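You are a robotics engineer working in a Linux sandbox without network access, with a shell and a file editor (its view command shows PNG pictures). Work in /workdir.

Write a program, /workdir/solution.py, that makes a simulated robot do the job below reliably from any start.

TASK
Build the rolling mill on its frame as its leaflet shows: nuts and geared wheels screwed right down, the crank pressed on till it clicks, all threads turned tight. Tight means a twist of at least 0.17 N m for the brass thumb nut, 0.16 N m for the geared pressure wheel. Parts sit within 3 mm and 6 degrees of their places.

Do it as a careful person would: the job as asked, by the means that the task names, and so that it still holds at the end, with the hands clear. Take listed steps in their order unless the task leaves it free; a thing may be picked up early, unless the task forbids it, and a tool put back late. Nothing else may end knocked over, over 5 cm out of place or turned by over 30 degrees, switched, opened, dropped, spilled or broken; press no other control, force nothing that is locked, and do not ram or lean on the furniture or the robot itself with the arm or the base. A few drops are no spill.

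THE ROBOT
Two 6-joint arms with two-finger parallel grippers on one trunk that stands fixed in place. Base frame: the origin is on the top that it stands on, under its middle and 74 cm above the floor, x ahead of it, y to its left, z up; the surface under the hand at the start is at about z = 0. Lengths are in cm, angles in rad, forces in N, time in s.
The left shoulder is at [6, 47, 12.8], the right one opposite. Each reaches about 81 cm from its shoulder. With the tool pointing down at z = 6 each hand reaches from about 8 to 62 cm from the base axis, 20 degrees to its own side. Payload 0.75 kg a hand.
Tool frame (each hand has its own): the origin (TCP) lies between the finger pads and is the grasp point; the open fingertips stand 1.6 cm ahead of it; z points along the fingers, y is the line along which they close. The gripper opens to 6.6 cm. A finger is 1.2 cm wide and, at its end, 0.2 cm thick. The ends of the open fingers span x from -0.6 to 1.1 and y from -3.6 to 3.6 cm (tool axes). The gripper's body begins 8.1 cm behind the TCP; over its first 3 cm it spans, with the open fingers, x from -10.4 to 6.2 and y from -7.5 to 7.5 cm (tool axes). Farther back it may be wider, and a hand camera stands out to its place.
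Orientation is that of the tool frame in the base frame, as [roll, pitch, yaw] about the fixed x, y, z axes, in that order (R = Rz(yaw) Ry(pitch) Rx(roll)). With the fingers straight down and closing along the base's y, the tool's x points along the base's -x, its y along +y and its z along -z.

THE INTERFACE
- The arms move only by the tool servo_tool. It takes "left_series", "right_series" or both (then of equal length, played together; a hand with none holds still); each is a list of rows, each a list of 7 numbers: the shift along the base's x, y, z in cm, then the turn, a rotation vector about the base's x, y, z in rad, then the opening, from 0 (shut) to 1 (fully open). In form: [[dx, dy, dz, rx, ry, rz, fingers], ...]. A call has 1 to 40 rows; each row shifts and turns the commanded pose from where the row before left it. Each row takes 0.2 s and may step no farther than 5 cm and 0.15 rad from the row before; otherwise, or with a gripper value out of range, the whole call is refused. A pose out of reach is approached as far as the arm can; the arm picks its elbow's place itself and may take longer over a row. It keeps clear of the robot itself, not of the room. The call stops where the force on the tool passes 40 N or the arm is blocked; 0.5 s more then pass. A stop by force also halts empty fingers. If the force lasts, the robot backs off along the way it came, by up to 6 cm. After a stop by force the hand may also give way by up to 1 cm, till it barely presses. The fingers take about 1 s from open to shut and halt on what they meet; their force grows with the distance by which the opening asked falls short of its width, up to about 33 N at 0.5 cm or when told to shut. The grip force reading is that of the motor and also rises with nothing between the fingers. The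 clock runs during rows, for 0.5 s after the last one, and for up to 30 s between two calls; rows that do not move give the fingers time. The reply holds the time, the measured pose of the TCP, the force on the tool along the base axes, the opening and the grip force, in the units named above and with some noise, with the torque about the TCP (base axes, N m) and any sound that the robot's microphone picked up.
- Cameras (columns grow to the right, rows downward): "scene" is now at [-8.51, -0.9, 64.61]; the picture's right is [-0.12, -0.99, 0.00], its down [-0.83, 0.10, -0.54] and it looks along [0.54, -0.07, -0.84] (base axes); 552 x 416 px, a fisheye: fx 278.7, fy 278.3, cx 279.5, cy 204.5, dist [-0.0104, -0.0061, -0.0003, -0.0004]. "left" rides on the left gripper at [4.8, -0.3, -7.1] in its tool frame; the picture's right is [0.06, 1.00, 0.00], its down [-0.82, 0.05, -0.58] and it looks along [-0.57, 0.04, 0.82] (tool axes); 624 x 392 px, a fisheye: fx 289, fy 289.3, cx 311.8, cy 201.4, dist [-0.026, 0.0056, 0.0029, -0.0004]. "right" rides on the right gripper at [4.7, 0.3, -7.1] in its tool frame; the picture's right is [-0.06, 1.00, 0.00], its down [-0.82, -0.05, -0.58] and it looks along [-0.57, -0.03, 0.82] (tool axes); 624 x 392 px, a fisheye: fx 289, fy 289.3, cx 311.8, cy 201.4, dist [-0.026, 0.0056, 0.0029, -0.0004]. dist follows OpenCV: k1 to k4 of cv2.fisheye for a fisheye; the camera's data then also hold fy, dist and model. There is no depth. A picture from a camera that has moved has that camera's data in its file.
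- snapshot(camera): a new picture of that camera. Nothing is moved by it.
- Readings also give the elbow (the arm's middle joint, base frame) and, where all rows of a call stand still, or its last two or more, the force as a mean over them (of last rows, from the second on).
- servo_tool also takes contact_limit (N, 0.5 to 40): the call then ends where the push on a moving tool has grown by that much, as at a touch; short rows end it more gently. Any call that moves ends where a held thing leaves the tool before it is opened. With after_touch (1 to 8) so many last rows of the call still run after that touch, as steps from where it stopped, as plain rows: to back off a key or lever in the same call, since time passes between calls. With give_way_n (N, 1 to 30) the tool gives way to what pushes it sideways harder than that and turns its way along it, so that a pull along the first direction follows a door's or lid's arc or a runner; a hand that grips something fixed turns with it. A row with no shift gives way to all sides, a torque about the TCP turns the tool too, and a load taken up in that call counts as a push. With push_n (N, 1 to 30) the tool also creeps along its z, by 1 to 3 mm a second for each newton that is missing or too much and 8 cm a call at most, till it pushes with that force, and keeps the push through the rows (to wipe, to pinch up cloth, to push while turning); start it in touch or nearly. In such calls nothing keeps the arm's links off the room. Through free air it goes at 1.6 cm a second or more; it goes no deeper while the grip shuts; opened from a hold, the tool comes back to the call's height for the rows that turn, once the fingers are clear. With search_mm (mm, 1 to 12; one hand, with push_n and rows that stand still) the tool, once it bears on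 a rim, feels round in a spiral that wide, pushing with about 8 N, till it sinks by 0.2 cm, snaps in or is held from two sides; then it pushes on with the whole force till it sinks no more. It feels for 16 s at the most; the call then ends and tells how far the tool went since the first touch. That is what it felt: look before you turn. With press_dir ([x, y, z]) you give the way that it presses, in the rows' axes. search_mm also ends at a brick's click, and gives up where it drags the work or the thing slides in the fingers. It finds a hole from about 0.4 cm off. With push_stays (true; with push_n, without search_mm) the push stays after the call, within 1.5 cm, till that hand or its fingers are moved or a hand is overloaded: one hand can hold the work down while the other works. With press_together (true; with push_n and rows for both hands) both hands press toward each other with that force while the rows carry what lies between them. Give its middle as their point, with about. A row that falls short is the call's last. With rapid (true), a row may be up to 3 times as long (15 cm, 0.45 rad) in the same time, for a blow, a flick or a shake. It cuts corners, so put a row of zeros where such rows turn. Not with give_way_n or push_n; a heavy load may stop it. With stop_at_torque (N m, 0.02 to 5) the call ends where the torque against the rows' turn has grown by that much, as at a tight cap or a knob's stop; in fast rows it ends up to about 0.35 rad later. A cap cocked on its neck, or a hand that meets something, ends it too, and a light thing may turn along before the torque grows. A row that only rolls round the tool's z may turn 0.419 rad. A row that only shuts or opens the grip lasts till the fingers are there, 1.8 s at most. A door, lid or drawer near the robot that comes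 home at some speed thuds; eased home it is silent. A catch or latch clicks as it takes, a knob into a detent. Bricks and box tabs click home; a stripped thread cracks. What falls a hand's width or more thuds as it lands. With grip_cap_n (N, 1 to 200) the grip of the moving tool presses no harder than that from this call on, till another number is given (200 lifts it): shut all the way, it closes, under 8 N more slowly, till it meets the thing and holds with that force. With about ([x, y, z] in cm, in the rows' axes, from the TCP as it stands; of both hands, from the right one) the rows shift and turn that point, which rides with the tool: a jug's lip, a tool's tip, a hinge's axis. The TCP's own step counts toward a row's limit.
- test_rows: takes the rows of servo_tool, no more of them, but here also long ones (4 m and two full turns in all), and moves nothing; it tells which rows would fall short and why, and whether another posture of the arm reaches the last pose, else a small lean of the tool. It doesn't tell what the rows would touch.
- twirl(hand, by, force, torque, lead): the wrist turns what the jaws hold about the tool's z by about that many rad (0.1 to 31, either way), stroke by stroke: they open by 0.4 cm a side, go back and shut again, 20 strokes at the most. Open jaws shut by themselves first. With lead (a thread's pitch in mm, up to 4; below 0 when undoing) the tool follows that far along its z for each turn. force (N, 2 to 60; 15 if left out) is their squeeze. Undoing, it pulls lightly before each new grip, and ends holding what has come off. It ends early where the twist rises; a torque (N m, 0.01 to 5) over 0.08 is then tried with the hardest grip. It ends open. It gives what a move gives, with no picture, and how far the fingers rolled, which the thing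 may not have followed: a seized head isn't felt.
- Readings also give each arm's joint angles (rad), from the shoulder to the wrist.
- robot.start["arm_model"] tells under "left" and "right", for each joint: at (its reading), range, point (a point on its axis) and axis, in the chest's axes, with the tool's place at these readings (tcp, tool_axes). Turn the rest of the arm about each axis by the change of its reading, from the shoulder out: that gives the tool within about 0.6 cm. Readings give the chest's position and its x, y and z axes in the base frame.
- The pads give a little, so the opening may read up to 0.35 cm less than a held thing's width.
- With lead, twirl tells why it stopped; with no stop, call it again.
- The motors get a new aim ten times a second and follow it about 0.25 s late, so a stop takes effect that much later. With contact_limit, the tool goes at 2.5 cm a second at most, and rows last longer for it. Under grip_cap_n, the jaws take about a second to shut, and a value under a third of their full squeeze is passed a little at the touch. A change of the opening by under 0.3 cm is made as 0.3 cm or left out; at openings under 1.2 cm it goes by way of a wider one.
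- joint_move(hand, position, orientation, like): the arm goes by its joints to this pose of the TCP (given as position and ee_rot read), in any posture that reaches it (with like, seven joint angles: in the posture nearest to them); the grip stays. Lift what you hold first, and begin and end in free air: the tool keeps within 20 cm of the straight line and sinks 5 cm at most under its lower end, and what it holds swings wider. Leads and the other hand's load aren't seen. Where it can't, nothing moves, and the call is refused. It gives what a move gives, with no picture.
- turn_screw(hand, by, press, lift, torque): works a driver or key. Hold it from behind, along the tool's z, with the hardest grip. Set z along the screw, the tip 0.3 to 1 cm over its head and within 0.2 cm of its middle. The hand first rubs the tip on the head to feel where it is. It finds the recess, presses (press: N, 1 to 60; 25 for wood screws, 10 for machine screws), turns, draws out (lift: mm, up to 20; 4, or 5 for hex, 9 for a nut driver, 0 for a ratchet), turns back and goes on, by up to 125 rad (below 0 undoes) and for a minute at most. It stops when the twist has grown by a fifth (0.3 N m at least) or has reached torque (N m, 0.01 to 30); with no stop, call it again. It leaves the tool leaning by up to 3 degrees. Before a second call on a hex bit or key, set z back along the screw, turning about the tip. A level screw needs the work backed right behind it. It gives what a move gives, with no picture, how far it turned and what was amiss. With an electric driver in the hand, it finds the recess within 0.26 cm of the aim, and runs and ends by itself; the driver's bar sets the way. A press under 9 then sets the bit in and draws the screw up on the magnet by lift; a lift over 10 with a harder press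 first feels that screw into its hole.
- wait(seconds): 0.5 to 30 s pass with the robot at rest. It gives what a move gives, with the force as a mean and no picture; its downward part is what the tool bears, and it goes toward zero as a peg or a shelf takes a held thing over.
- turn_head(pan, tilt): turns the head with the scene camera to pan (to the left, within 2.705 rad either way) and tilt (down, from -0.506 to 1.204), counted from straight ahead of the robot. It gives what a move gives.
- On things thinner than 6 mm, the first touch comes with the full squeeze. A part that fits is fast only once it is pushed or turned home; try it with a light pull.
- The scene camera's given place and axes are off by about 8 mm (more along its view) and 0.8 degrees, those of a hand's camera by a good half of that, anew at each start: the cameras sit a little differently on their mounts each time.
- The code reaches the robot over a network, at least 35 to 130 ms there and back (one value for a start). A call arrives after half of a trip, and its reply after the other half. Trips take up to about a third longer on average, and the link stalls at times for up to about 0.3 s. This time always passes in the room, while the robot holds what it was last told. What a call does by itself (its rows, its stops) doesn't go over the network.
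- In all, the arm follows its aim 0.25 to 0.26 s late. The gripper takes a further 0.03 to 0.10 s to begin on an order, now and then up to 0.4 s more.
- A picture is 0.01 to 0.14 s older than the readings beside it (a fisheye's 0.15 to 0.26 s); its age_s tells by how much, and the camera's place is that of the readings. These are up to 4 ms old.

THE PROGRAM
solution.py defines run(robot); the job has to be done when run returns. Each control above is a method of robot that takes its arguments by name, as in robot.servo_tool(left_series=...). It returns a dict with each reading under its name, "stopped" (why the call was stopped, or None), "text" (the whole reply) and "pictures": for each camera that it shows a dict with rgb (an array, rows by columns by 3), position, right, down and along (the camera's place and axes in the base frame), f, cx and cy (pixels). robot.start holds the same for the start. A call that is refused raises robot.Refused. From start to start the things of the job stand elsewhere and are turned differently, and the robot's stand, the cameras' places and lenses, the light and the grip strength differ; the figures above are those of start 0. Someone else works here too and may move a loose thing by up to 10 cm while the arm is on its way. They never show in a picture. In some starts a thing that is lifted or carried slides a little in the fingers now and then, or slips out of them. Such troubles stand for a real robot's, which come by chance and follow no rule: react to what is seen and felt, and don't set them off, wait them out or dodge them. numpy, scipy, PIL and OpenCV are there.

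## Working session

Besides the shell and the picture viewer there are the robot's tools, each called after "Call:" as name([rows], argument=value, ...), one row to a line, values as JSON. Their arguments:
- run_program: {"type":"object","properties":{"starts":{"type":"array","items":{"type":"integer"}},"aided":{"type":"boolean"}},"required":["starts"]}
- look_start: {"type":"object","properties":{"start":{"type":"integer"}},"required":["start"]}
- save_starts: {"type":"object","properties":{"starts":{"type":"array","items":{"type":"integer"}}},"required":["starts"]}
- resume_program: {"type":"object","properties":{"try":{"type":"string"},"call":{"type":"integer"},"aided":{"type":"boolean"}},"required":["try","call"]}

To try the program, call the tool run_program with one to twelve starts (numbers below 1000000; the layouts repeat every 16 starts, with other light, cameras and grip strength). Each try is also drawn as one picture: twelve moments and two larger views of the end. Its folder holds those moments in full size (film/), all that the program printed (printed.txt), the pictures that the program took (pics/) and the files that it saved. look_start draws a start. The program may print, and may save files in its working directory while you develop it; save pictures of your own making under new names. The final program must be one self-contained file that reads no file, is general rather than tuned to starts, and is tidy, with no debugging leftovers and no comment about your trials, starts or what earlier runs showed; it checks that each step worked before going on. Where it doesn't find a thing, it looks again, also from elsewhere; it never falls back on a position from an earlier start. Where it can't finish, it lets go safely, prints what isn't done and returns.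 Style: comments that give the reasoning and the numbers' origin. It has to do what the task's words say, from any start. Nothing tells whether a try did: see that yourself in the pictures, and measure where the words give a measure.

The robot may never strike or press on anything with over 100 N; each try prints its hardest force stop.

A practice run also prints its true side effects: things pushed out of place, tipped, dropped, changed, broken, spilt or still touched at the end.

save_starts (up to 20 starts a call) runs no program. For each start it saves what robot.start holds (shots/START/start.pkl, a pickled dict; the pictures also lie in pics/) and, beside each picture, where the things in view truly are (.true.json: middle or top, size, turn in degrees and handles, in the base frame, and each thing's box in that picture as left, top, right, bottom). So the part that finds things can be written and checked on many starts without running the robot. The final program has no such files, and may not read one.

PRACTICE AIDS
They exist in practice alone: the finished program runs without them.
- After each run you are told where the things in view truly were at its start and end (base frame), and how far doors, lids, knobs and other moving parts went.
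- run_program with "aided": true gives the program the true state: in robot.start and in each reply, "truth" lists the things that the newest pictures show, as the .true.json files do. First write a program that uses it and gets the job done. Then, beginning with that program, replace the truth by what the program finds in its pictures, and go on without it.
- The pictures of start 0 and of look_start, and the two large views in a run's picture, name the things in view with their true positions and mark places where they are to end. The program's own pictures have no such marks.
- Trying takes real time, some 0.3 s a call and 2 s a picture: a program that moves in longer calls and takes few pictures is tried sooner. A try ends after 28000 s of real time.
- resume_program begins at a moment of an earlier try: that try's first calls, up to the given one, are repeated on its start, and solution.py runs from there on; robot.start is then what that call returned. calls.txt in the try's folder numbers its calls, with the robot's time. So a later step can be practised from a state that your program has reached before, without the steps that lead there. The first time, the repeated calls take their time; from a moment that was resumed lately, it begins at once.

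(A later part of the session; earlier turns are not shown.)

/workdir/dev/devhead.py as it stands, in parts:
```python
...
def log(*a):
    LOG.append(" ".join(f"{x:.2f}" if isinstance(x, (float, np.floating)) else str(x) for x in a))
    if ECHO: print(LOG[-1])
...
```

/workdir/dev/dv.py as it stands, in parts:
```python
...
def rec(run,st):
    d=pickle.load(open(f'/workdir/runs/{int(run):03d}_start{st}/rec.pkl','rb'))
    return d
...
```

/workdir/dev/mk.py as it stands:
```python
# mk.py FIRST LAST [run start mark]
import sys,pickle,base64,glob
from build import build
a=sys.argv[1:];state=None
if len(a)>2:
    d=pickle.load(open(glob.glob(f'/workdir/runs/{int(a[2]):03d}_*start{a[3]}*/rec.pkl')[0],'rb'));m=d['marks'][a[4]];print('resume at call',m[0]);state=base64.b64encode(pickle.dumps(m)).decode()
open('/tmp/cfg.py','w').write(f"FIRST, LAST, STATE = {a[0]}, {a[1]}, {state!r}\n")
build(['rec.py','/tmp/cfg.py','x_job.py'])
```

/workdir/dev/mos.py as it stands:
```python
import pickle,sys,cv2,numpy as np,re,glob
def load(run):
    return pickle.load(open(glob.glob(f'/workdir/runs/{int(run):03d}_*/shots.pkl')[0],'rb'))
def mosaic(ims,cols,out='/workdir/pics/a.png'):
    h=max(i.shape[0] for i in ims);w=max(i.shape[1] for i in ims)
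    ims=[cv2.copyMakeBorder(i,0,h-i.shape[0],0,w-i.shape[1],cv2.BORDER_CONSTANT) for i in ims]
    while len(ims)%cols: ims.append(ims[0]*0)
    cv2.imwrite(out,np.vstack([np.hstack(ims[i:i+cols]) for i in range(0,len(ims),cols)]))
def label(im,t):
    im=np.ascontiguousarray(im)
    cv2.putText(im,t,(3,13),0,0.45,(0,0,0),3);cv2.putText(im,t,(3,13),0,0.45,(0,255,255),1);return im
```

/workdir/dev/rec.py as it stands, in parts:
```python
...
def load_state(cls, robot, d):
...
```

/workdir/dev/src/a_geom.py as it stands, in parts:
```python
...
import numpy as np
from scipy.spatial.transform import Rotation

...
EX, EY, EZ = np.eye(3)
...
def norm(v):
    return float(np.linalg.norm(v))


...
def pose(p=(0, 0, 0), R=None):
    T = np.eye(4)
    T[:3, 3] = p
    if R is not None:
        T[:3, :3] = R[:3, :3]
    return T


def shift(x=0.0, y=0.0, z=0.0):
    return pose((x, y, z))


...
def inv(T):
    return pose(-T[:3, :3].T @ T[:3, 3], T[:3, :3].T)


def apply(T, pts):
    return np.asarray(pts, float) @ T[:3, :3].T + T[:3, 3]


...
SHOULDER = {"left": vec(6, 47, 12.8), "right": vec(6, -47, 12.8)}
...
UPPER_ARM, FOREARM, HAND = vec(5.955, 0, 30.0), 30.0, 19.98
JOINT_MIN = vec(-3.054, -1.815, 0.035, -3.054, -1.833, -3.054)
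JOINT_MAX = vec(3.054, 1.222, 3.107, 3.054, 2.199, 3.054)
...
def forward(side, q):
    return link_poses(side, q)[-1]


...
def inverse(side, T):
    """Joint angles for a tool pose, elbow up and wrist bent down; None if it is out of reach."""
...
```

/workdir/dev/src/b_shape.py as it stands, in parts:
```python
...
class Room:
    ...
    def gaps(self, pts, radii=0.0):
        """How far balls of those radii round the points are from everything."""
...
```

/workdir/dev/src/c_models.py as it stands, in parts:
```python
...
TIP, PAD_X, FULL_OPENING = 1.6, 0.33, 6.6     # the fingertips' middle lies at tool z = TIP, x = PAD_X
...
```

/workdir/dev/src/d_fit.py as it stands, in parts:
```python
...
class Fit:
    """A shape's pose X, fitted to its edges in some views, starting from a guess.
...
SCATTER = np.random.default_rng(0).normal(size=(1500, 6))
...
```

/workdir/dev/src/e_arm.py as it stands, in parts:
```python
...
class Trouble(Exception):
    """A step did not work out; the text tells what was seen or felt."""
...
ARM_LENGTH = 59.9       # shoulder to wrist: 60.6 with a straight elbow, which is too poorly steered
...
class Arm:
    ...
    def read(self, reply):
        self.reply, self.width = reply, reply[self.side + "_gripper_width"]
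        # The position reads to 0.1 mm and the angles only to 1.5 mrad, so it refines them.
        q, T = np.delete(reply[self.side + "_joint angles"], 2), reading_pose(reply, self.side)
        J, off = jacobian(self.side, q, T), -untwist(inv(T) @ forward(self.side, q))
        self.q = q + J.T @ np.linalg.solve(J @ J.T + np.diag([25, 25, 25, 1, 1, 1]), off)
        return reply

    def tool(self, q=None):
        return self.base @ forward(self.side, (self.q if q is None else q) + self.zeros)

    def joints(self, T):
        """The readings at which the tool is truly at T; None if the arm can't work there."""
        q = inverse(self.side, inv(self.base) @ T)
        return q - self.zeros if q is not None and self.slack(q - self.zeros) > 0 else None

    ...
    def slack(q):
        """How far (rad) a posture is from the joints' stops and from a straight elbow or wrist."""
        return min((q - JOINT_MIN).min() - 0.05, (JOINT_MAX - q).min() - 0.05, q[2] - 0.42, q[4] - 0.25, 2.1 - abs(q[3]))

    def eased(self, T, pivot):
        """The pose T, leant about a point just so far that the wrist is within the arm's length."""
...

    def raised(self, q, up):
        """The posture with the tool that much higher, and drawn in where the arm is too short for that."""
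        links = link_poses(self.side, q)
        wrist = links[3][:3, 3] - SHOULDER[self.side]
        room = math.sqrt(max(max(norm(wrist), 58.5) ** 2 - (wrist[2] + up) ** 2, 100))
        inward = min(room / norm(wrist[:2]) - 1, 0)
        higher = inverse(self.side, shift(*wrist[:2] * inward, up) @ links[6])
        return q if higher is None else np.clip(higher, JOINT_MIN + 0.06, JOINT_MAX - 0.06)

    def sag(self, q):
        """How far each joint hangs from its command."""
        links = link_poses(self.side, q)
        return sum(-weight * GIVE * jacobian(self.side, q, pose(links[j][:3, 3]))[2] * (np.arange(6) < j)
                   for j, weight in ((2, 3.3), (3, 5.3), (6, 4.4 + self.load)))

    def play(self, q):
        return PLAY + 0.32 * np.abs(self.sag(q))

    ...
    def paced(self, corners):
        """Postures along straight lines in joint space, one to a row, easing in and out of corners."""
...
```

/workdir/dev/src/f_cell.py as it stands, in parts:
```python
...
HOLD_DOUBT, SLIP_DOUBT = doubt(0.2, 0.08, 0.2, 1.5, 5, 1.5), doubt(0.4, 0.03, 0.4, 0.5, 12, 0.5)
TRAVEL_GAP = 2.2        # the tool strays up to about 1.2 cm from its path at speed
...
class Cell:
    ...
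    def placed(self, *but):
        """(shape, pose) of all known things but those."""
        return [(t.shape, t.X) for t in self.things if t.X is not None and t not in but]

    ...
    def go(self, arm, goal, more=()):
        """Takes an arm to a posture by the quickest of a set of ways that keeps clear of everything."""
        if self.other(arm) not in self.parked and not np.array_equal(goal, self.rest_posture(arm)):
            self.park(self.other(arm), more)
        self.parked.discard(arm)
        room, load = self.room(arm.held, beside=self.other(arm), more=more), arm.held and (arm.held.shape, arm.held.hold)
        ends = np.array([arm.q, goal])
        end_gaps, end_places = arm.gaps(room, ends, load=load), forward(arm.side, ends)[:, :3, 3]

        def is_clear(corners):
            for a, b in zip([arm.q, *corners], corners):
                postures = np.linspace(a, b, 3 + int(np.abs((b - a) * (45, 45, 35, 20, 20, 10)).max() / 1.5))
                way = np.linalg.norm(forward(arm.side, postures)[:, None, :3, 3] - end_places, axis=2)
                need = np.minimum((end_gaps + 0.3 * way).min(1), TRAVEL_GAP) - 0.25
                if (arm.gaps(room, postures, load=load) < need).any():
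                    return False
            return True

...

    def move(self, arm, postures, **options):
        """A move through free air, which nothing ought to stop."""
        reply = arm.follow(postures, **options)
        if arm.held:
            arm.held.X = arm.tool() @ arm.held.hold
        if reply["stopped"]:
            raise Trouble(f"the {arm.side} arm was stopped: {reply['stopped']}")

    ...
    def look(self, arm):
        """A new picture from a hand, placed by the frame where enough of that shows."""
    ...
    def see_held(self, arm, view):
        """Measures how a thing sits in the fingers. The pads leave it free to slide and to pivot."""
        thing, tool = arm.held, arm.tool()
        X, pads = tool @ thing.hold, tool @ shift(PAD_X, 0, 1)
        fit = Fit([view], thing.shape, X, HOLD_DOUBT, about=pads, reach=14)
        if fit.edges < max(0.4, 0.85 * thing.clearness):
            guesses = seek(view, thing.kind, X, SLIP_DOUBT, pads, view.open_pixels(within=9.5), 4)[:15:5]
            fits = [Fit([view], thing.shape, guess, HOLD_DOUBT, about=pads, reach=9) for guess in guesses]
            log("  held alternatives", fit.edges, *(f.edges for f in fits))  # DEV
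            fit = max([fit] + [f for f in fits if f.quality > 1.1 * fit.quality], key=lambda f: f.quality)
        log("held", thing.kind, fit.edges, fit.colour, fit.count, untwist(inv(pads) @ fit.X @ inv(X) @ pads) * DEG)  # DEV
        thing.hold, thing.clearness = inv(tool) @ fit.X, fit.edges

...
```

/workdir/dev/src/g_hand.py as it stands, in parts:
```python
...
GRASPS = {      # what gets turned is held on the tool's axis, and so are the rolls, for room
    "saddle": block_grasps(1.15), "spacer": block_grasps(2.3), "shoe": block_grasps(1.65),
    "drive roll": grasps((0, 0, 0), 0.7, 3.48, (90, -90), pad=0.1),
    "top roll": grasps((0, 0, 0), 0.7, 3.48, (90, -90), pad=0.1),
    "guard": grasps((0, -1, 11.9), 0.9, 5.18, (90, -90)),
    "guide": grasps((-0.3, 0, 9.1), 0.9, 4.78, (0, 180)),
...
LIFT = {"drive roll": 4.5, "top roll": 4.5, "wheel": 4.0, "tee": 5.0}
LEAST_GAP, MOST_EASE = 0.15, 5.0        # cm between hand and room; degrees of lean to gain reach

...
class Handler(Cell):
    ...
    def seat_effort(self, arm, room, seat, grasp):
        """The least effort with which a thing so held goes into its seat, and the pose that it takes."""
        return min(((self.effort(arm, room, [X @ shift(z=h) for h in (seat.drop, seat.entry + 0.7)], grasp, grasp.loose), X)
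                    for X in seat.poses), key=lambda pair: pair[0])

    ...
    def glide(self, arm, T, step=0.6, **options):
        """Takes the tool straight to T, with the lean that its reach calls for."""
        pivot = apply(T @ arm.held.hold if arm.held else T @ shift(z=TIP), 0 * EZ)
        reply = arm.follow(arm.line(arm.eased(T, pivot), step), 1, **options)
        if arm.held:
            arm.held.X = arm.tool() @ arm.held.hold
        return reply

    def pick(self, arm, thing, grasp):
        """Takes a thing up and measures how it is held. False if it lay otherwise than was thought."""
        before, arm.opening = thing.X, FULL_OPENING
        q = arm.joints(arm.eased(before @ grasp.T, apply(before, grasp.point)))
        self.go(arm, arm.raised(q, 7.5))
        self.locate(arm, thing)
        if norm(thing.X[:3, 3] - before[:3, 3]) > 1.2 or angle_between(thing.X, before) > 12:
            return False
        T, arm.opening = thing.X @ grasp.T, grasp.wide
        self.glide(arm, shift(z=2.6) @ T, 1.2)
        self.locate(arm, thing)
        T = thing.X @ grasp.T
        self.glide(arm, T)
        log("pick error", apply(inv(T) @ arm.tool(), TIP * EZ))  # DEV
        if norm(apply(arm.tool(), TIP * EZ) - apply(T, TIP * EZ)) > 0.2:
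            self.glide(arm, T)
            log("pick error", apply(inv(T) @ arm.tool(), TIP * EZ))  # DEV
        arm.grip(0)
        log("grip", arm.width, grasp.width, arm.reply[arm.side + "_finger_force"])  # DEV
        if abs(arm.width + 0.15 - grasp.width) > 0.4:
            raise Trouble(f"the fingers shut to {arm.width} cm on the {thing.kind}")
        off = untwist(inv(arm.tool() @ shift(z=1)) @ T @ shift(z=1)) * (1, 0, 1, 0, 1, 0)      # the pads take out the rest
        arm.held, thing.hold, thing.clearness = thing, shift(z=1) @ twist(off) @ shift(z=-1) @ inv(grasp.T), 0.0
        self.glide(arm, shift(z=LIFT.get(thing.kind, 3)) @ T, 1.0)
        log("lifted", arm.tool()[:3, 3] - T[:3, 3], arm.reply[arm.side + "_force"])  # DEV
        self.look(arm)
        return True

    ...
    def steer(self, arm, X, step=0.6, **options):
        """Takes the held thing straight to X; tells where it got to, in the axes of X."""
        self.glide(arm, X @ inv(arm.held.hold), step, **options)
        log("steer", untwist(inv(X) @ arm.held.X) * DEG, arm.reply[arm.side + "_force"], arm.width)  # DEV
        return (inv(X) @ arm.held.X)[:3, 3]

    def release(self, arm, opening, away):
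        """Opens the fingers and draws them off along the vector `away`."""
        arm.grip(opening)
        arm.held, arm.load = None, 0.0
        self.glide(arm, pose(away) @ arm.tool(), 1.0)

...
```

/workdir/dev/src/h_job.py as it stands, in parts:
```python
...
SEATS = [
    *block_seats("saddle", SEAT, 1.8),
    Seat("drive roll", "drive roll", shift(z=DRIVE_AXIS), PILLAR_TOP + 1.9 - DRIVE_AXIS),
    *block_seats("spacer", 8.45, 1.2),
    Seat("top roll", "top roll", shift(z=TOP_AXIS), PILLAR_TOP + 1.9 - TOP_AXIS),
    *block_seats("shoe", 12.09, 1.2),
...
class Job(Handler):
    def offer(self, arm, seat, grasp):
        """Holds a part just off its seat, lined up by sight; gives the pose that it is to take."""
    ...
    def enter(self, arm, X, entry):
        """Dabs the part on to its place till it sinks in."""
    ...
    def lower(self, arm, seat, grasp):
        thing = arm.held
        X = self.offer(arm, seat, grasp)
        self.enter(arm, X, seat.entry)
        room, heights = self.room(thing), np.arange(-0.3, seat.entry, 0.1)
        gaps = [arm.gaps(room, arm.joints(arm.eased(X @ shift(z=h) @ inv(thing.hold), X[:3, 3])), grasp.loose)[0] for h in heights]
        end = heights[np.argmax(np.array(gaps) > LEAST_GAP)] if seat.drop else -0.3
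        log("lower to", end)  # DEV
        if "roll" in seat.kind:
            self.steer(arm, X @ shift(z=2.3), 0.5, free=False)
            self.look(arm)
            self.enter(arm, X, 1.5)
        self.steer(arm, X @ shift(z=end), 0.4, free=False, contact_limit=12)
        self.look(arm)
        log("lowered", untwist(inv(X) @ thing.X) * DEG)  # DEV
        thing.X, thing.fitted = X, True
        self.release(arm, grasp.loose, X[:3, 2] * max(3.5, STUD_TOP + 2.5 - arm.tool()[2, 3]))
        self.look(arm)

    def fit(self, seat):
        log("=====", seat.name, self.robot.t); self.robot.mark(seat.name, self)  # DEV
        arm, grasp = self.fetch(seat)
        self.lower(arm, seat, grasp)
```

```bash
cd /workdir/runs/010_start2 && grep -v "^#.*snap\|^find\|^plan\|^go" log.txt | sed -n '/=====/,$p' | sed 's/  */ /g; s/\([ -\[]\)0\./\1./g' | head -120
```

```text
===== gear side saddle 44.30
fetch gear side saddle left lean 0 [18.48 28.64 -.01] relay False
frame left px 3.36 edges .44 n 122.00 moved [ .06 -.02 -.07 .07 -.07 .03]
locate saddle .53 .85 [-.05 -. -.03 -.11 -.08 .12]
locate saddle .52 .88 [ .03 -.02 -.02 -.13 . -.13]
pick error [-. -.09 1.58]
grip 2.31 2.31 33.30
lifted [-.04 -.08 2.65] [-.1, -.5, -4.6]
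held saddle .50 .87 214.50 [ . .01 . -.13 -.36 .19]
held saddle .50 .71 219.00 [ .01 -. -.02 -.04 .74 .05]
frame left px 4.13 edges .59 n 676.50 moved [-. .02 -.05 -.07 .06 .15]
steer [-.07 .08 -.14 . -.08 .16] [4.7, -5.7, 1.0] 2.28
held saddle .51 .61 218.00 [-.01 -. . .3 -.18 .06]
frame left px 3.96 edges .59 n 664.00 moved [-.04 .03 -.02 -.05 .05 -.01]
offer [-.11 .11 -.16 .28 .11 .23]
steer [-.01 -.01 -.04 . .01 .18] [2.8, -4.2, .1] 2.28
entered after 1
lower to -.30
#44 servo_tool t=88.9 stopped in row 23 (left hand): the force on the tool changed by as much as was asked; the commanded pose now lies on the row's line, as far along as the tool got | stopped in row 23 (left hand): the force on the tool changed by as much as was asked; the commanded pose now lies on the row's line, as far along as the tool got
steer [-. .01 1.01 .18 .05 -.1 ] [.3, -1.8, .7] 2.28
 held alternatives .07 .07 .07 .07
held saddle .07 .00 208.50 [-.2 -.07 -.18 -.5 4.17 .31]
frame left px 6.50 edges .57 n 467.50 moved [-.03 .02 -. -.09 -.14 .08]
lowered [-.11 .07 .88 -.38 -4.29 -.5 ]
frame left px 3.35 edges .60 n 762.00 moved [-.01 .02 -. . .1 -.01]
===== crank side saddle 93.60
fetch crank side saddle left lean 12 [ 8.81 23.11 -.06] relay False
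locate saddle .41 .76 [-.02 -.05 -.13 -.05 -.01 -.76]
locate saddle .47 .77 [-.02 . .16 .07 .11 .36]
pick error [ .05 -.07 1.57]
grip 2.31 2.31 33.00
lifted [-.09 .1 2.82] [-.8, .1, -3.3]
held saddle .52 .72 218.00 [-.03 . -.01 .47 .08 .64]
held saddle .49 .52 203.50 [ .01 -.01 .31 -.45 1.04 -.66]
frame left px 3.80 edges .62 n 459.00 moved [-.01 .01 .04 -.01 -.34 .1 ]
steer [-.13 .17 .24 .48 .37 .18] [3.8, -9.9, 1.2] 2.31
held saddle .43 .52 199.00 [-. . -.01 -.2 -.48 -.08]
frame left px 3.55 edges .60 n 479.50 moved [ .02 .02 .01 .04 -.19 .07]
offer [-.1 .19 .26 .72 -.13 .21]
steer [ .02 -.06 .21 .2 -.18 .19] [3.9, -8.9, 1.6] 2.31
entered after 1
lower to -.30
steer [ .05 -.03 .59 .43 .26 .13] [.2, -2.4, 9.5] 2.31
 held alternatives .10 .10 .11 .09
held saddle .10 .00 173.50 [ .09 . .16 -.07 -4.38 -.09]
frame left px 5.33 edges .53 n 235.00 moved [-.04 .01 .01 .08 -.02 .03]
lowered [-.02 -.03 .16 .57 -4. .22]
frame left px 3.15 edges .58 n 564.50 moved [ .02 -. .01 -.03 -.08 -.04]
===== drive roll 132.70
fetch drive roll left lean 0 [-9.36 21.24 2.63] relay False
frame left px 2.77 edges .45 n 392.00 moved [.03 .02 .02 .02 .16 .07]
locate drive roll .31 .80 [. .03 .09 .14 .06 .03]
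frame left px 2.83 edges .41 n 274.00 moved [ .02 -.06 .02 .02 .03 .01]
locate drive roll .35 .68 [-.02 .03 .04 .31 .06 .07]
pick error [.09 .1 1.45]
grip 3.43 3.48 33.20
lifted [-.09 .21 4.1 ] [.3, .5, -8.9]
 held alternatives .40 .15 .15 .15
held drive roll .40 .52 556.50 [-.03 -. -.02 -.5 .14 .36]
frame left px 2.74 edges .37 n 214.50 moved [ . -. .04 -.05 -.01 -.05]
 held alternatives .40 .40 .40 .40
held drive roll .40 .62 554.50 [ .01 -. -.01 -.22 -.24 -.1 ]
frame left px 3.14 edges .59 n 328.00 moved [ .01 -.05 .01 -.04 .08 -.03]
steer [ .02 -.08 -.48 .55 .35 -.01] [5.1, -1.0, -3.1] 3.43
 held alternatives .39 .39 .39 .38
held drive roll .39 .61 556.00 [-. -. . .04 .17 .02]
frame left px 3.35 edges .56 n 31.50 moved [-.06 -.01 .03 -.08 .16 -.01]
offer [ .07 -.12 -.51 .76 .3 -.04]
steer [-.04 -.01 -.01 .24 .08 . ] [6.6, -1.6, -3.7] 3.43
entered after 1
lower to -.30
steer [-.11 .06 -.03 -.07 -.03 .1 ] [2.9, -3.4, -4.6] 3.43
 held alternatives .33 .33 .33 .34
held drive roll .33 .43 554.50 [-. . .01 .42 .03 .05]
frame left px 4.53 edges .60 n 436.50 moved [-.01 .02 -.01 .02 .02 . ]
steer [-.17 .09 .11 -. -.06 .16] [1.7, -2.1, -4.0] 3.43
entered after 1
steer [-.08 .17 .41 -.3 -.36 .18] [1.1, -2.5, -4.5] 3.43
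 held alternatives .30 .16 .14 .14
held drive roll .30 .37 558.00 [ . -.01 -.01 .14 .3 -.26]
frame left px 5.26 edges .54 n 391.50 moved [-.01 .04 .09 .06 .13 .01]
lowered [-.07 .15 .02 -.05 -.32 .43]
frame left px 3.02 edges .54 n 593.00 moved [ .01 .01 -. -.03 .05 .03]
===== gear side spacer 166.20
fetch gear side spacer left lean 0 [12.82 2.67 -.04] relay False
frame left px 3.55 edges .58 n 288.00 moved [ .01 . .13 -.05 .2 .13]
locate spacer .62 .94 [ .08 .04 -.09 -.14 -. -.28]
frame left px 3.84 edges .50 n 239.50 moved [-.02 .03 -.13 .02 .01 -.11]
locate spacer .50 .94 [-.05 -.04 .21 -.1 .02 .26]
pick error [ .01 -.08 1.63]
grip 2.21 2.31 32.50
lifted [ .06 -.01 2.73] [1.2, -.4, -3.1]
held spacer .47 .84 242.00 [ .01 -.01 -.02 -.21 .57 -.07]
frame left px 3.85 edges .46 n 238.00 moved [ .01 .01 -.09 -. .04 -.06]
held spacer .45 .63 227.00 [ .02 -. .3 .41 .13 .12]
frame left px 3.05 edges .57 n 538.00 moved [-. .02 -.02 .05 .01 .02]
steer [-.02 -.01 -.02 .1 .05 .16] [2.9, -2.6, .4] 2.21
held spacer .49 .58 227.50 [-.01 . . -.05 -.35 -.02]
frame left px 3.24 edges .59 n 555.00 moved [-. .03 -.01 .09 .03 -.06]
offer [-.04 -. -.02 .1 .42 .26]
steer [ .04 -. .07 .12 .17 .24] [-.2, .5, 1.0] 2.21
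entered after 1
lower to .30
steer [ .06 -.03 .23 .25 .24 .18] [-.3, -1.3, 1.0] 2.21
 held alternatives .25 .10 .12 .12
held spacer .25 .21 241.00 [ .03 .02 -.11 -.61 4.27 .36]
frame left px 4.34 edges .55 n 552.00 moved [-.01 .01 -.03 -.03 -.01 -.02]
lowered [ .26 -.1 .67 -.47 -4.08 -.21]
frame left px 3.13 edges .62 n 634.50 moved [-. -.01 -.02 .01 .05 -.06]
===== crank side spacer 193.80
fetch crank side spacer right lean 12 [ 4.27 -12.81 .02] relay False
frame right px 4.92 edges .65 n 248.00 moved [-.05 .01 .02 -.01 .03 .1 ]
locate spacer .58 .98 [-.02 .02 -.04 -. -.04 -.2 ]
frame right px 4.98 edges .68 n 179.00 moved [-.06 -.03 .04 -.05 .1 .09]
locate spacer .56 .98 [ .04 .03 -.08 -. -.14 .1 ]
pick error [-.07 -. 1.64]
grip 2.21 2.31 32.50
lifted [ . -.22 3.06] [.9, -.4, -2.5]
held spacer .61 .98 222.00 [-.01 .01 .01 .08 .17 .04]
frame right px 4.70 edges .69 n 196.50 moved [-. -.05 .05 -.09 .02 .09]
```

```bash
cd /workdir/runs/010_start2 && cat > /workdir/dev/lg <<'E'
#!/bin/bash
# lg run start from-pattern [exclude] [n]
grep -v "^#.*snap\|^find\|^plan\|^go\|^frame${4:+\\|$4}" /workdir/runs/$(printf %03d $1)_*start$2*/log.txt | sed -n "/$3/,\$p" | sed -E 's/ +/ /g; s/([ [-])0\./\1./g; s/; the commanded pose.*//' | cut -c1-420 | head -${5:-60}
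E
chmod +x /workdir/dev/lg; /workdir/dev/lg 10 2 "== top roll" "^locate\|altern\|^pick\|^lifted" 75; grep -c . calls.txt
```

```text
===== top roll 228.30
fetch top roll left lean 0 [-2.76 21.37 2.63] relay False
grip 3.43 3.48 32.80
held top roll .42 .54 501.00 [ .02 -.01 -.01 -.34 .04 .24]
held top roll .39 .64 499.50 [ .01 . -. -.27 .09 -.06]
steer [ .07 -. -.41 .3 -. .44] [6.6, -10.5, -3.4] 3.43
held top roll .39 .62 494.00 [ .01 -. -. -.07 -.03 .1 ]
offer [ .03 -.03 -.38 .36 -.06 .35]
steer [ .04 -.01 .05 .1 .24 .41] [5.2, -11.1, -2.8] 3.43
entered after 1
lower to -.30
steer [-.06 .06 .09 .2 .19 .35] [5.8, -9.8, -4.1] 3.43
held top roll .37 .59 496.00 [-.02 -. .01 .25 1.14 -.09]
steer [-.03 .08 .08 .26 .36 .41] [5.0, -10.7, -5.1] 3.43
entered after 1
steer [-.06 .12 .29 .25 .18 .15] [4.1, -6.1, .4] 3.43
held top roll .38 .54 490.00 [ .01 . . -.49 1.17 .12]
lowered [-.05 .14 -.04 1.24 -.31 .06]
===== gear side shoe 261.50
fetch gear side shoe left lean 0 [18.72 38.01 -.03] relay False
grip 2.24 2.31 33.30
held shoe .54 .86 180.50 [ .02 -.01 .02 .28 -.36 -.16]
held shoe .39 .98 183.00 [ .06 -. -.07 .13 2.61 .01]
steer [-.12 -.06 -.32 -.38 -.05 .13] [4.4, -6.6, .0] 2.24
held shoe .41 .84 185.50 [-.02 . .02 -.18 -.64 .03]
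offer [-.16 -.06 -.35 -.6 .54 .26]
steer [-.12 -.07 .63 .51 .63 .39] [3.0, -4.9, 4.6] 2.24
steer [-.05 .01 .06 .18 .02 .16] [-3.3, 6.6, -3.7] 2.24
steer [ .04 -.01 .03 .12 -.07 .06] [1.9, -1.5, .2] 2.24
entered after 2
lower to 1.30
steer [ .09 .05 .26 .1 -.21 .05] [.7, -2.1, 9.4] 2.24
held shoe .32 .81 181.00 [-.05 -.01 .05 -.18 -1.24 -.25]
lowered [-. .07 1.55 -. 1.07 .25]
===== crank side shoe 290.10
fetch crank side shoe left lean -12 [-24.08 19.01 -.07] relay False
grip 2.24 2.31 33.00
held shoe .53 .97 189.50 [-.02 -.01 -.01 .04 .73 -.05]
held shoe .51 .98 188.50 [ .02 . .02 .08 -.7 .01]
steer [ .09 .1 -.14 -.37 -.1 .03] [5.0, -10.5, 1.9] 2.24
held shoe .51 .98 185.50 [ .01 -. -. .07 -.04 .01]
offer [ .08 .15 -.12 -.21 .02 .06]
steer [-.01 -.05 -.09 -.03 -.07 -.1 ] [3.8, -9.2, 1.0] 2.24
entered after 1
lower to .90
steer [-.04 -.08 -.02 .25 .24 -.2 ] [4.6, -10.9, -.3] 2.24
held shoe .39 .88 189.00 [-. -. -.01 -.01 .59 .07]
lowered [-.03 -.06 .9 .25 -.3 -.27]
===== gear guard 318.30
fetch gear guard left lean 0 [10.97 15.42 -.08] relay False
grip 5.13 5.18 32.30
held guard .62 1.00 301.50 [ .01 -. -.04 .63 .18 -.04]
Traceback (most recent call last):
 File "solution.py", line 1730, in run
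 job.fit(seat)
 ~~~~~~~^^^^^^
 File "solution.py", line 1677, in fit
 self.lower(arm, seat, grasp)
 ~~~~~~~~~~^^^^^^^^^^^^^^^^^^
 File "solution.py", line 1657, in lower
 X = self.offer(arm, seat, grasp)
 File "solution.py", line 1632, in offer
 self.carry(arm, shift(0, 2.5 * (seat.kind == "guard")) @ X @ shift(z=seat.entry + clear))
 ~~~~~~~~~~^^^^^^^^^^^^^^^^^^^^^^^^^^^^^^^^^^^^^^^^^^^^^^^^^^^^^^^^^^^^^^^^^^^^^^^^^^^^^^^
 File "solution.py", line 1562, in carry
 self.go(arm, q)
 ~~~~~~~^^^^^^^^
 File "solution.py", line 1280, in go
 raise Trouble(f"the {arm.side} arm has no clear way")
<run_path>.Trouble: the left arm has no clear way

194
```

View /workdir/runs/010_start2/film.png

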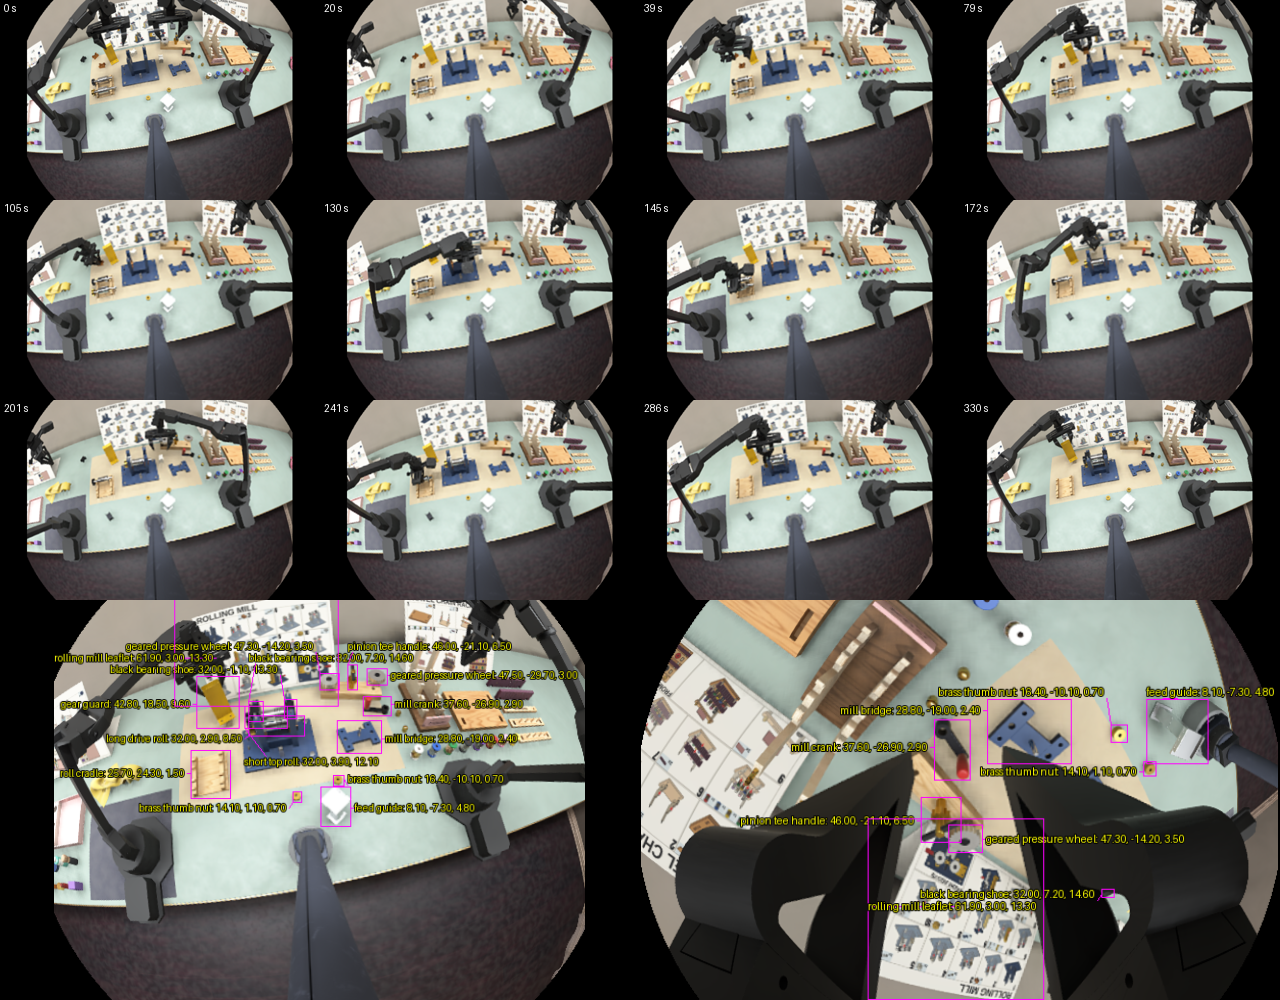

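```bash
cd /workdir/dev && cat > t25.py <<'E'
from dv import *
for st,si in ((0,0),(2,8)):
    d=rec(10,st);c=load_state(Job,None,d['state']);arm=c.arms[0];seat=SEATS[si];t=arm.held
    g=min(GRASPS[t.kind],key=lambda g:np.abs(g.T@t.hold-np.eye(4)).sum())
    X=c.seat_effort(arm,c.room(t),seat,g)[1];X=shift(0, 2.5 * (seat.kind == "guard")) @ X @ shift(z=seat.entry + 3)
    q=arm.joints(arm.eased(X@inv(t.hold),X[:3,3]));print(arm.q,q)
    room=c.room(t,beside=c.arms[1]);load=(t.shape,t.hold)
    print(arm.gaps(room,np.linspace(arm.q,q,12),load=load))
    for up in (4,9,15,22):
        a,b=arm.raised(arm.q,up),arm.raised(q,up);print(up,a,b,arm.slack(a),arm.slack(b),arm.gaps(room,np.linspace(a,b,12),load=load))
E
python t25.py
```

```text
[ 1.56  0.11  2.06  0.03  0.98 -1.91] [0.99 0.42 1.07 0.01 1.65 1.  ]
[ 1.17  1.06 -0.07 -0.11 -0.13 -0.12  0.29  2.98  1.71  0.17  0.12  1.39]
4 [ 1.56  0.04  1.99  0.03  1.12 -1.9 ] [0.99 0.45 0.89 0.01 1.8  1.01] 0.8660883222839921 0.35202129744318517 [ 2.83  1.82  0.02 -0.12 -0.06  0.64  2.61  3.    3.    2.67  3.    3.  ]
9 [ 1.56 -0.02  1.89  0.03  1.28 -1.9 ] [0.99 0.45 0.72 0.01 1.97 1.01] 0.8672354711433037 0.17845472490322073 [3.   2.28 1.37 2.71 3.   3.   3.   3.   3.   3.   3.   3.  ]
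15 [ 1.56 -0.06  1.73  0.03  1.48 -1.89] [0.99 0.31 0.72 0.01 2.11 1.01] 0.6692904208290709 0.040035692401642106 [3.   3.   2.06 3.   3.   3.   3.   3.   3.   3.   3.   3.  ]
22 [ 1.56 -0.05  1.49  0.03  1.71 -1.89] [0.99 0.12 0.72 0.01 2.14 1.01] 0.43489215457423064 0.01000000000000005 [2.98 3.   3.   3.   3.   3.   3.   3.   3.   3.   3.   3.  ]
[ 0.64  0.41  1.26 -0.01  1.47  1.03] [ 0.95  0.26  1.4  -0.02  1.45 -0.62]
[2.83 3.   3.   2.99 2.62 2.53 2.78 2.43 1.85 1.59 1.66 1.37]
4 [ 0.64  0.4   1.13 -0.01  1.6   1.02] [ 0.95  0.25  1.28 -0.02  1.58 -0.63] 0.552644052356327 0.5707036657182811 [3.   3.   3.   3.   3.   3.   3.   2.21 1.59 1.36 1.23 1.43]
9 [ 0.64  0.43  0.92 -0.01  1.78  1.02] [ 0.95  0.28  1.07 -0.02  1.76 -0.63] 0.36728714062261 0.3906477948488272 [3.   3.   3.   3.   3.   3.   3.   2.4  1.7  1.43 1.47 2.04]
15 [ 0.64  0.42  0.72 -0.02  1.99  1.02] [ 0.95  0.37  0.72 -0.02  2.02 -0.63] 0.16205594629372772 0.12988728298872038 [3. 3. 3. 3. 3. 3. 3. 3. 3. 3. 3. 3.]
22 [ 0.64  0.25  0.72 -0.02  2.14  1.01] [ 0.95  0.19  0.72 -0.02  2.14 -0.64] 0.01000000000000005 0.01000000000000005 [3. 3. 3. 3. 3. 3. 3. 3. 3. 3. 3. 3.]
```

```bash
cd /workdir/dev && python - <<'E'
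p='src/e_arm.py';s=open(p).read()
a=s.index('    def raised(self, q, up):');b=s.index('    def sag(self, q):')
s=s[:a]+'''    def raised(self, q, up, aside=(0, 0)):
        """The posture with the tool that much higher, and drawn in where the arm is too short for that."""
        T = shift(*aside, up) @ forward(self.side, q)
        wrist = apply(T, -HAND * EZ) - SHOULDER[self.side]
        length = max(norm(wrist - (*aside, up)), ARM_LENGTH - 1.4)
        inward = min(math.sqrt(max(length ** 2 - wrist[2] ** 2, 100)) / norm(wrist[:2]) - 1, 0)
        higher = inverse(self.side, shift(*wrist[:2] * inward) @ T)
        return q if higher is None else np.clip(higher, JOINT_MIN + 0.06, JOINT_MAX - 0.06)

'''+s[b:]
open(p,'w').write(s)
p='src/a_geom.py';s=open(p).read()
s=s.replace("from scipy.spatial.transform import Rotation","from scipy.sparse.csgraph import dijkstra\nfrom scipy.spatial.transform import Rotation")
open(p,'w').write(s)
p='src/f_cell.py';s=open(p).read()
a=s.index('        def is_clear(corners):');b=s.index('    def move(self, arm')
s=s[:a]+'''        def are_clear(postures):
            way = np.linalg.norm(forward(arm.side, postures)[:, None, :3, 3] - end_places, axis=2)
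            return arm.gaps(room, postures, load=load) > np.minimum((end_gaps + 0.25 * way).min(1), TRAVEL_GAP) - 0.2

        @functools.cache
        def is_open(i, j):
            count = 3 + int(np.abs((nodes[j] - nodes[i]) * (45, 45, 35, 20, 20, 10)).max() / 1.5)
            postures = np.linspace(nodes[i], nodes[j], count)
            return are_clear(postures[1::5]).all() and are_clear(postures).all()

        vias = [arm.raised(q, up, aside) for q in (*ends, ends.mean(0)) for up in (4, 9, 15, 22)
                for aside in ((0, 0), (7, 0), (-7, 0), (0, 7), (0, -7))]
        vias = np.array([q for q in [*vias, *(arm.raised(ends.mean(0), 12) + 0.3 * SCATTER[:40])] if arm.slack(q) > -0.1])
        nodes = np.vstack([ends, vias[are_clear(vias)]])
        lengths = np.linalg.norm((nodes[:, None] - nodes) * (3, 3, 2, 1.5, 1.5, 1), axis=2) + 0.25
        while True:     # only the legs of the way that is shortest so far are checked
            before, way = dijkstra(lengths, indices=0, return_predecessors=True)[1], [1]
            if before[1] < 0:
                raise Trouble(f"the {arm.side} arm has no clear way")
            while way[0]:
                way.insert(0, int(before[way[0]]))
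            blocked = next((leg for leg in zip(way, way[1:]) if not is_open(*sorted(leg))), None)
            if blocked is None:
                log("go", arm.side, len(way), is_open.cache_info().currsize, arm.tool(goal)[:3, 3])  # DEV
                return self.move(arm, arm.paced(nodes[way[1:]]))
            lengths[blocked] = lengths[blocked[::-1]] = math.inf

'''+s[b:]
s=s.replace('''"""Takes an arm to a posture by the quickest of a set of ways that keeps clear of everything."""''','''"""Takes an arm to a posture by a short way that keeps clear of everything."""''')
s=s.replace('''        X, pads = tool @ thing.hold, tool @ shift(PAD_X, 0, 1)
        fit = Fit([view], thing.shape, X, HOLD_DOUBT, about=pads, reach=14)
''','''        X, pads, others = tool @ thing.hold, tool @ shift(PAD_X, 0, 1), self.placed(thing)
        fit = Fit([view], thing.shape, X, HOLD_DOUBT, others, pads, reach=14)
''').replace("HOLD_DOUBT, about=pads, reach=9)","HOLD_DOUBT, others, pads, reach=9)").replace("max(0.4, 0.85 * thing.clearness)","max(0.3, 0.8 * thing.clearness)")
open(p,'w').write(s)
p='src/g_hand.py';s=open(p).read()
s=s.replace('''        self.glide(arm, shift(z=LIFT.get(thing.kind, 3)) @ T, 1.0)
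''','''        arm.bear(WEIGHT.get(thing.kind, 1))
        self.glide(arm, shift(z=LIFT.get(thing.kind, 3)) @ T, 1.0)
''').replace('''        arm.held, arm.load = None, 0.0
''','''        arm.held = None
        arm.bear(0)
''').replace('''LEAST_GAP, MOST''','''WEIGHT = {"drive roll": 5, "top roll": 5}      # N, from the force readings; the others weigh about 1
LEAST_GAP, MOST''',1)
open(p,'w').write(s)
p='src/e_arm.py';s=open(p).read()
s=s.replace('''    def play(self, q):''','''    def bear(self, load):
        """From now on the hand carries that many newtons, while its command stays where it is."""
        before, self.load = self.sag(self.q), load
        self.lead = self.lead + self.sag(self.q) - before

    def play(self, q):''')
open(p,'w').write(s)
p='src/h_job.py';s=open(p).read()
s=s.replace('''            self.enter(arm, X, 1.5)
''','''            self.enter(arm, X, 1.5)
            for _ in range(5):
                if abs(self.steer(arm, X @ shift(z=-0.1), 0.2, free=False)[1]) < 0.06:
                    break
                self.steer(arm, X @ shift(z=0.5), 0.2)
            end = -0.1
''').replace('''        self.steer(arm, X @ shift(z=end), 0.4, free=False, contact_limit=12)
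''','''        else:
            self.steer(arm, X @ shift(z=end), 0.4, free=False, contact_limit=12)
''').replace('''        self.lower(arm, seat, grasp)
''','''        (self.screw if seat.kind in ("nut", "wheel") else self.lower)(arm, seat, grasp)
''').replace('''    def fit(self, seat):''','''    def screw(self, arm, seat, grasp):
        thing = arm.held
        X = self.offer(arm, seat, grasp)
        self.steer(arm, X @ shift(z=seat.entry - 0.45), 0.25, free=False)
        self.look(arm)
        self.steer(arm, X @ shift(z=seat.entry - 0.75), 0.15, free=False)
        for k in range(3):
            arm.read(self.robot.twirl(hand=arm.side, by=(6.3, 31, 31)[k], force=15, torque=0.25, lead=1.0))
            arm.lead, arm.opening = np.zeros(6), arm.width
            log("twirled", arm.tool()[:3, 3], arm.q, arm.width, arm.reply[arm.side + "_force"], arm.reply[arm.side + "_wrist_torque"])  # DEV
            arm.held = None
            self.look(arm)
            log([(t["name"], t["centre"], t["yaw"], t["tilt"]) for t in self.robot.calls[-1][2].get("truth", []) if seat.kind in t["name"] and t["centre"][2] > 10])  # DEV
        thing.X, thing.fitted = X, True
        self.release(arm, grasp.loose, 3 * EZ)

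    def fit(self, seat):''')
open(p,'w').write(s)
E
python mk.py 5 14 10 2 "top roll"
```

```text
resume at call 125
1770 lines
```

Call:
resume_program(try="010_start2", call=125, aided=true)

```text
start 2: the program ran to its end; ended at 768 s after 223 calls; force stops 0; side effects: none; picture: runs/011_start2/film.png
truly, at the start (base frame, cm): bronze bearing saddle middle [40.8, 26.1, 1.2], turned 174.0 degrees; bronze bearing saddle middle [50.5, 31.6, 1.2], turned -136.0 degrees; long drive roll middle [22.6, 24.0, 2.8], turned 1.0 degrees; white bearing spacer middle [44.8, 5.7, 1.8], turned 29.0 degrees; white bearing spacer middle [36.3, -9.8, 1.8], turned 85.0 degrees; short top roll middle [29.2, 25.1, 2.8], turned 1.0 degrees; black bearing shoe middle [7.9, 22.0, 1.2], turned 117.0 degrees; black bearing shoe middle [50.7, 41.0, 1.2], turned 60.0 degrees; mill bridge middle [28.8, -19.0, 2.4], turned -82.0 degrees; pinion tee handle middle [46.0, -21.1, 6.5], turned 79.0 degrees; gear guard middle [42.9, 18.4, 6.7], turned 22.0 degrees; feed guide middle [8.1, -7.3, 4.8], turned -55.0 degrees; brass thumb nut middle [14.1, 1.1, 0.7], turned -31.0 degrees; geared pressure wheel middle [47.3, -14.2, 3.5], turned 79.0 degrees; brass thumb nut middle [16.4, -10.1, 0.7], turned 62.0 degrees; geared pressure wheel middle [47.5, -29.7, 3.0], turned 115.0 degrees
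truly, at the end (base frame, cm): bronze bearing saddle middle [32.0, -1.1, 7.4], turned -90.0 degrees; long drive roll middle [32.0, 2.9, 8.5], turned 0.0 degrees; white bearing spacer middle [32.0, 7.2, 10.3], turned 90.0 degrees; white bearing spacer middle [32.0, -1.1, 10.3], turned -90.0 degrees; short top roll middle [32.0, 3.6, 12.1], turned 0.0 degrees; black bearing shoe middle [32.0, -1.1, 14.6], turned -90.0 degrees; black bearing shoe middle [32.0, 7.1, 13.3], turned 89.0 degrees; mill bridge middle [32.1, 3.2, 18.0], turned -90.0 degrees; pinion tee handle middle [45.9, -21.0, 6.5], turned 79.0 degrees; gear guard middle [32.0, 10.7, 7.9], turned -89.0 degrees; feed guide middle [27.4, 3.0, 6.0], turned -90.0 degrees; brass thumb nut middle [29.3, 7.1, 17.4], turned 63.0 degrees; geared pressure wheel middle [47.3, -14.2, 3.5], turned 79.0 degrees; brass thumb nut middle [42.8, 2.6, 0.7], turned -104.0 degrees; geared pressure wheel middle [35.4, 22.3, 1.7], turned 133.0 degrees; mill crank middle [37.6, -26.9, 2.9], turned 76.0 degrees
sim 768.0 real 708 cpu 26 calls 224 pics 78 at 10:33:11
```

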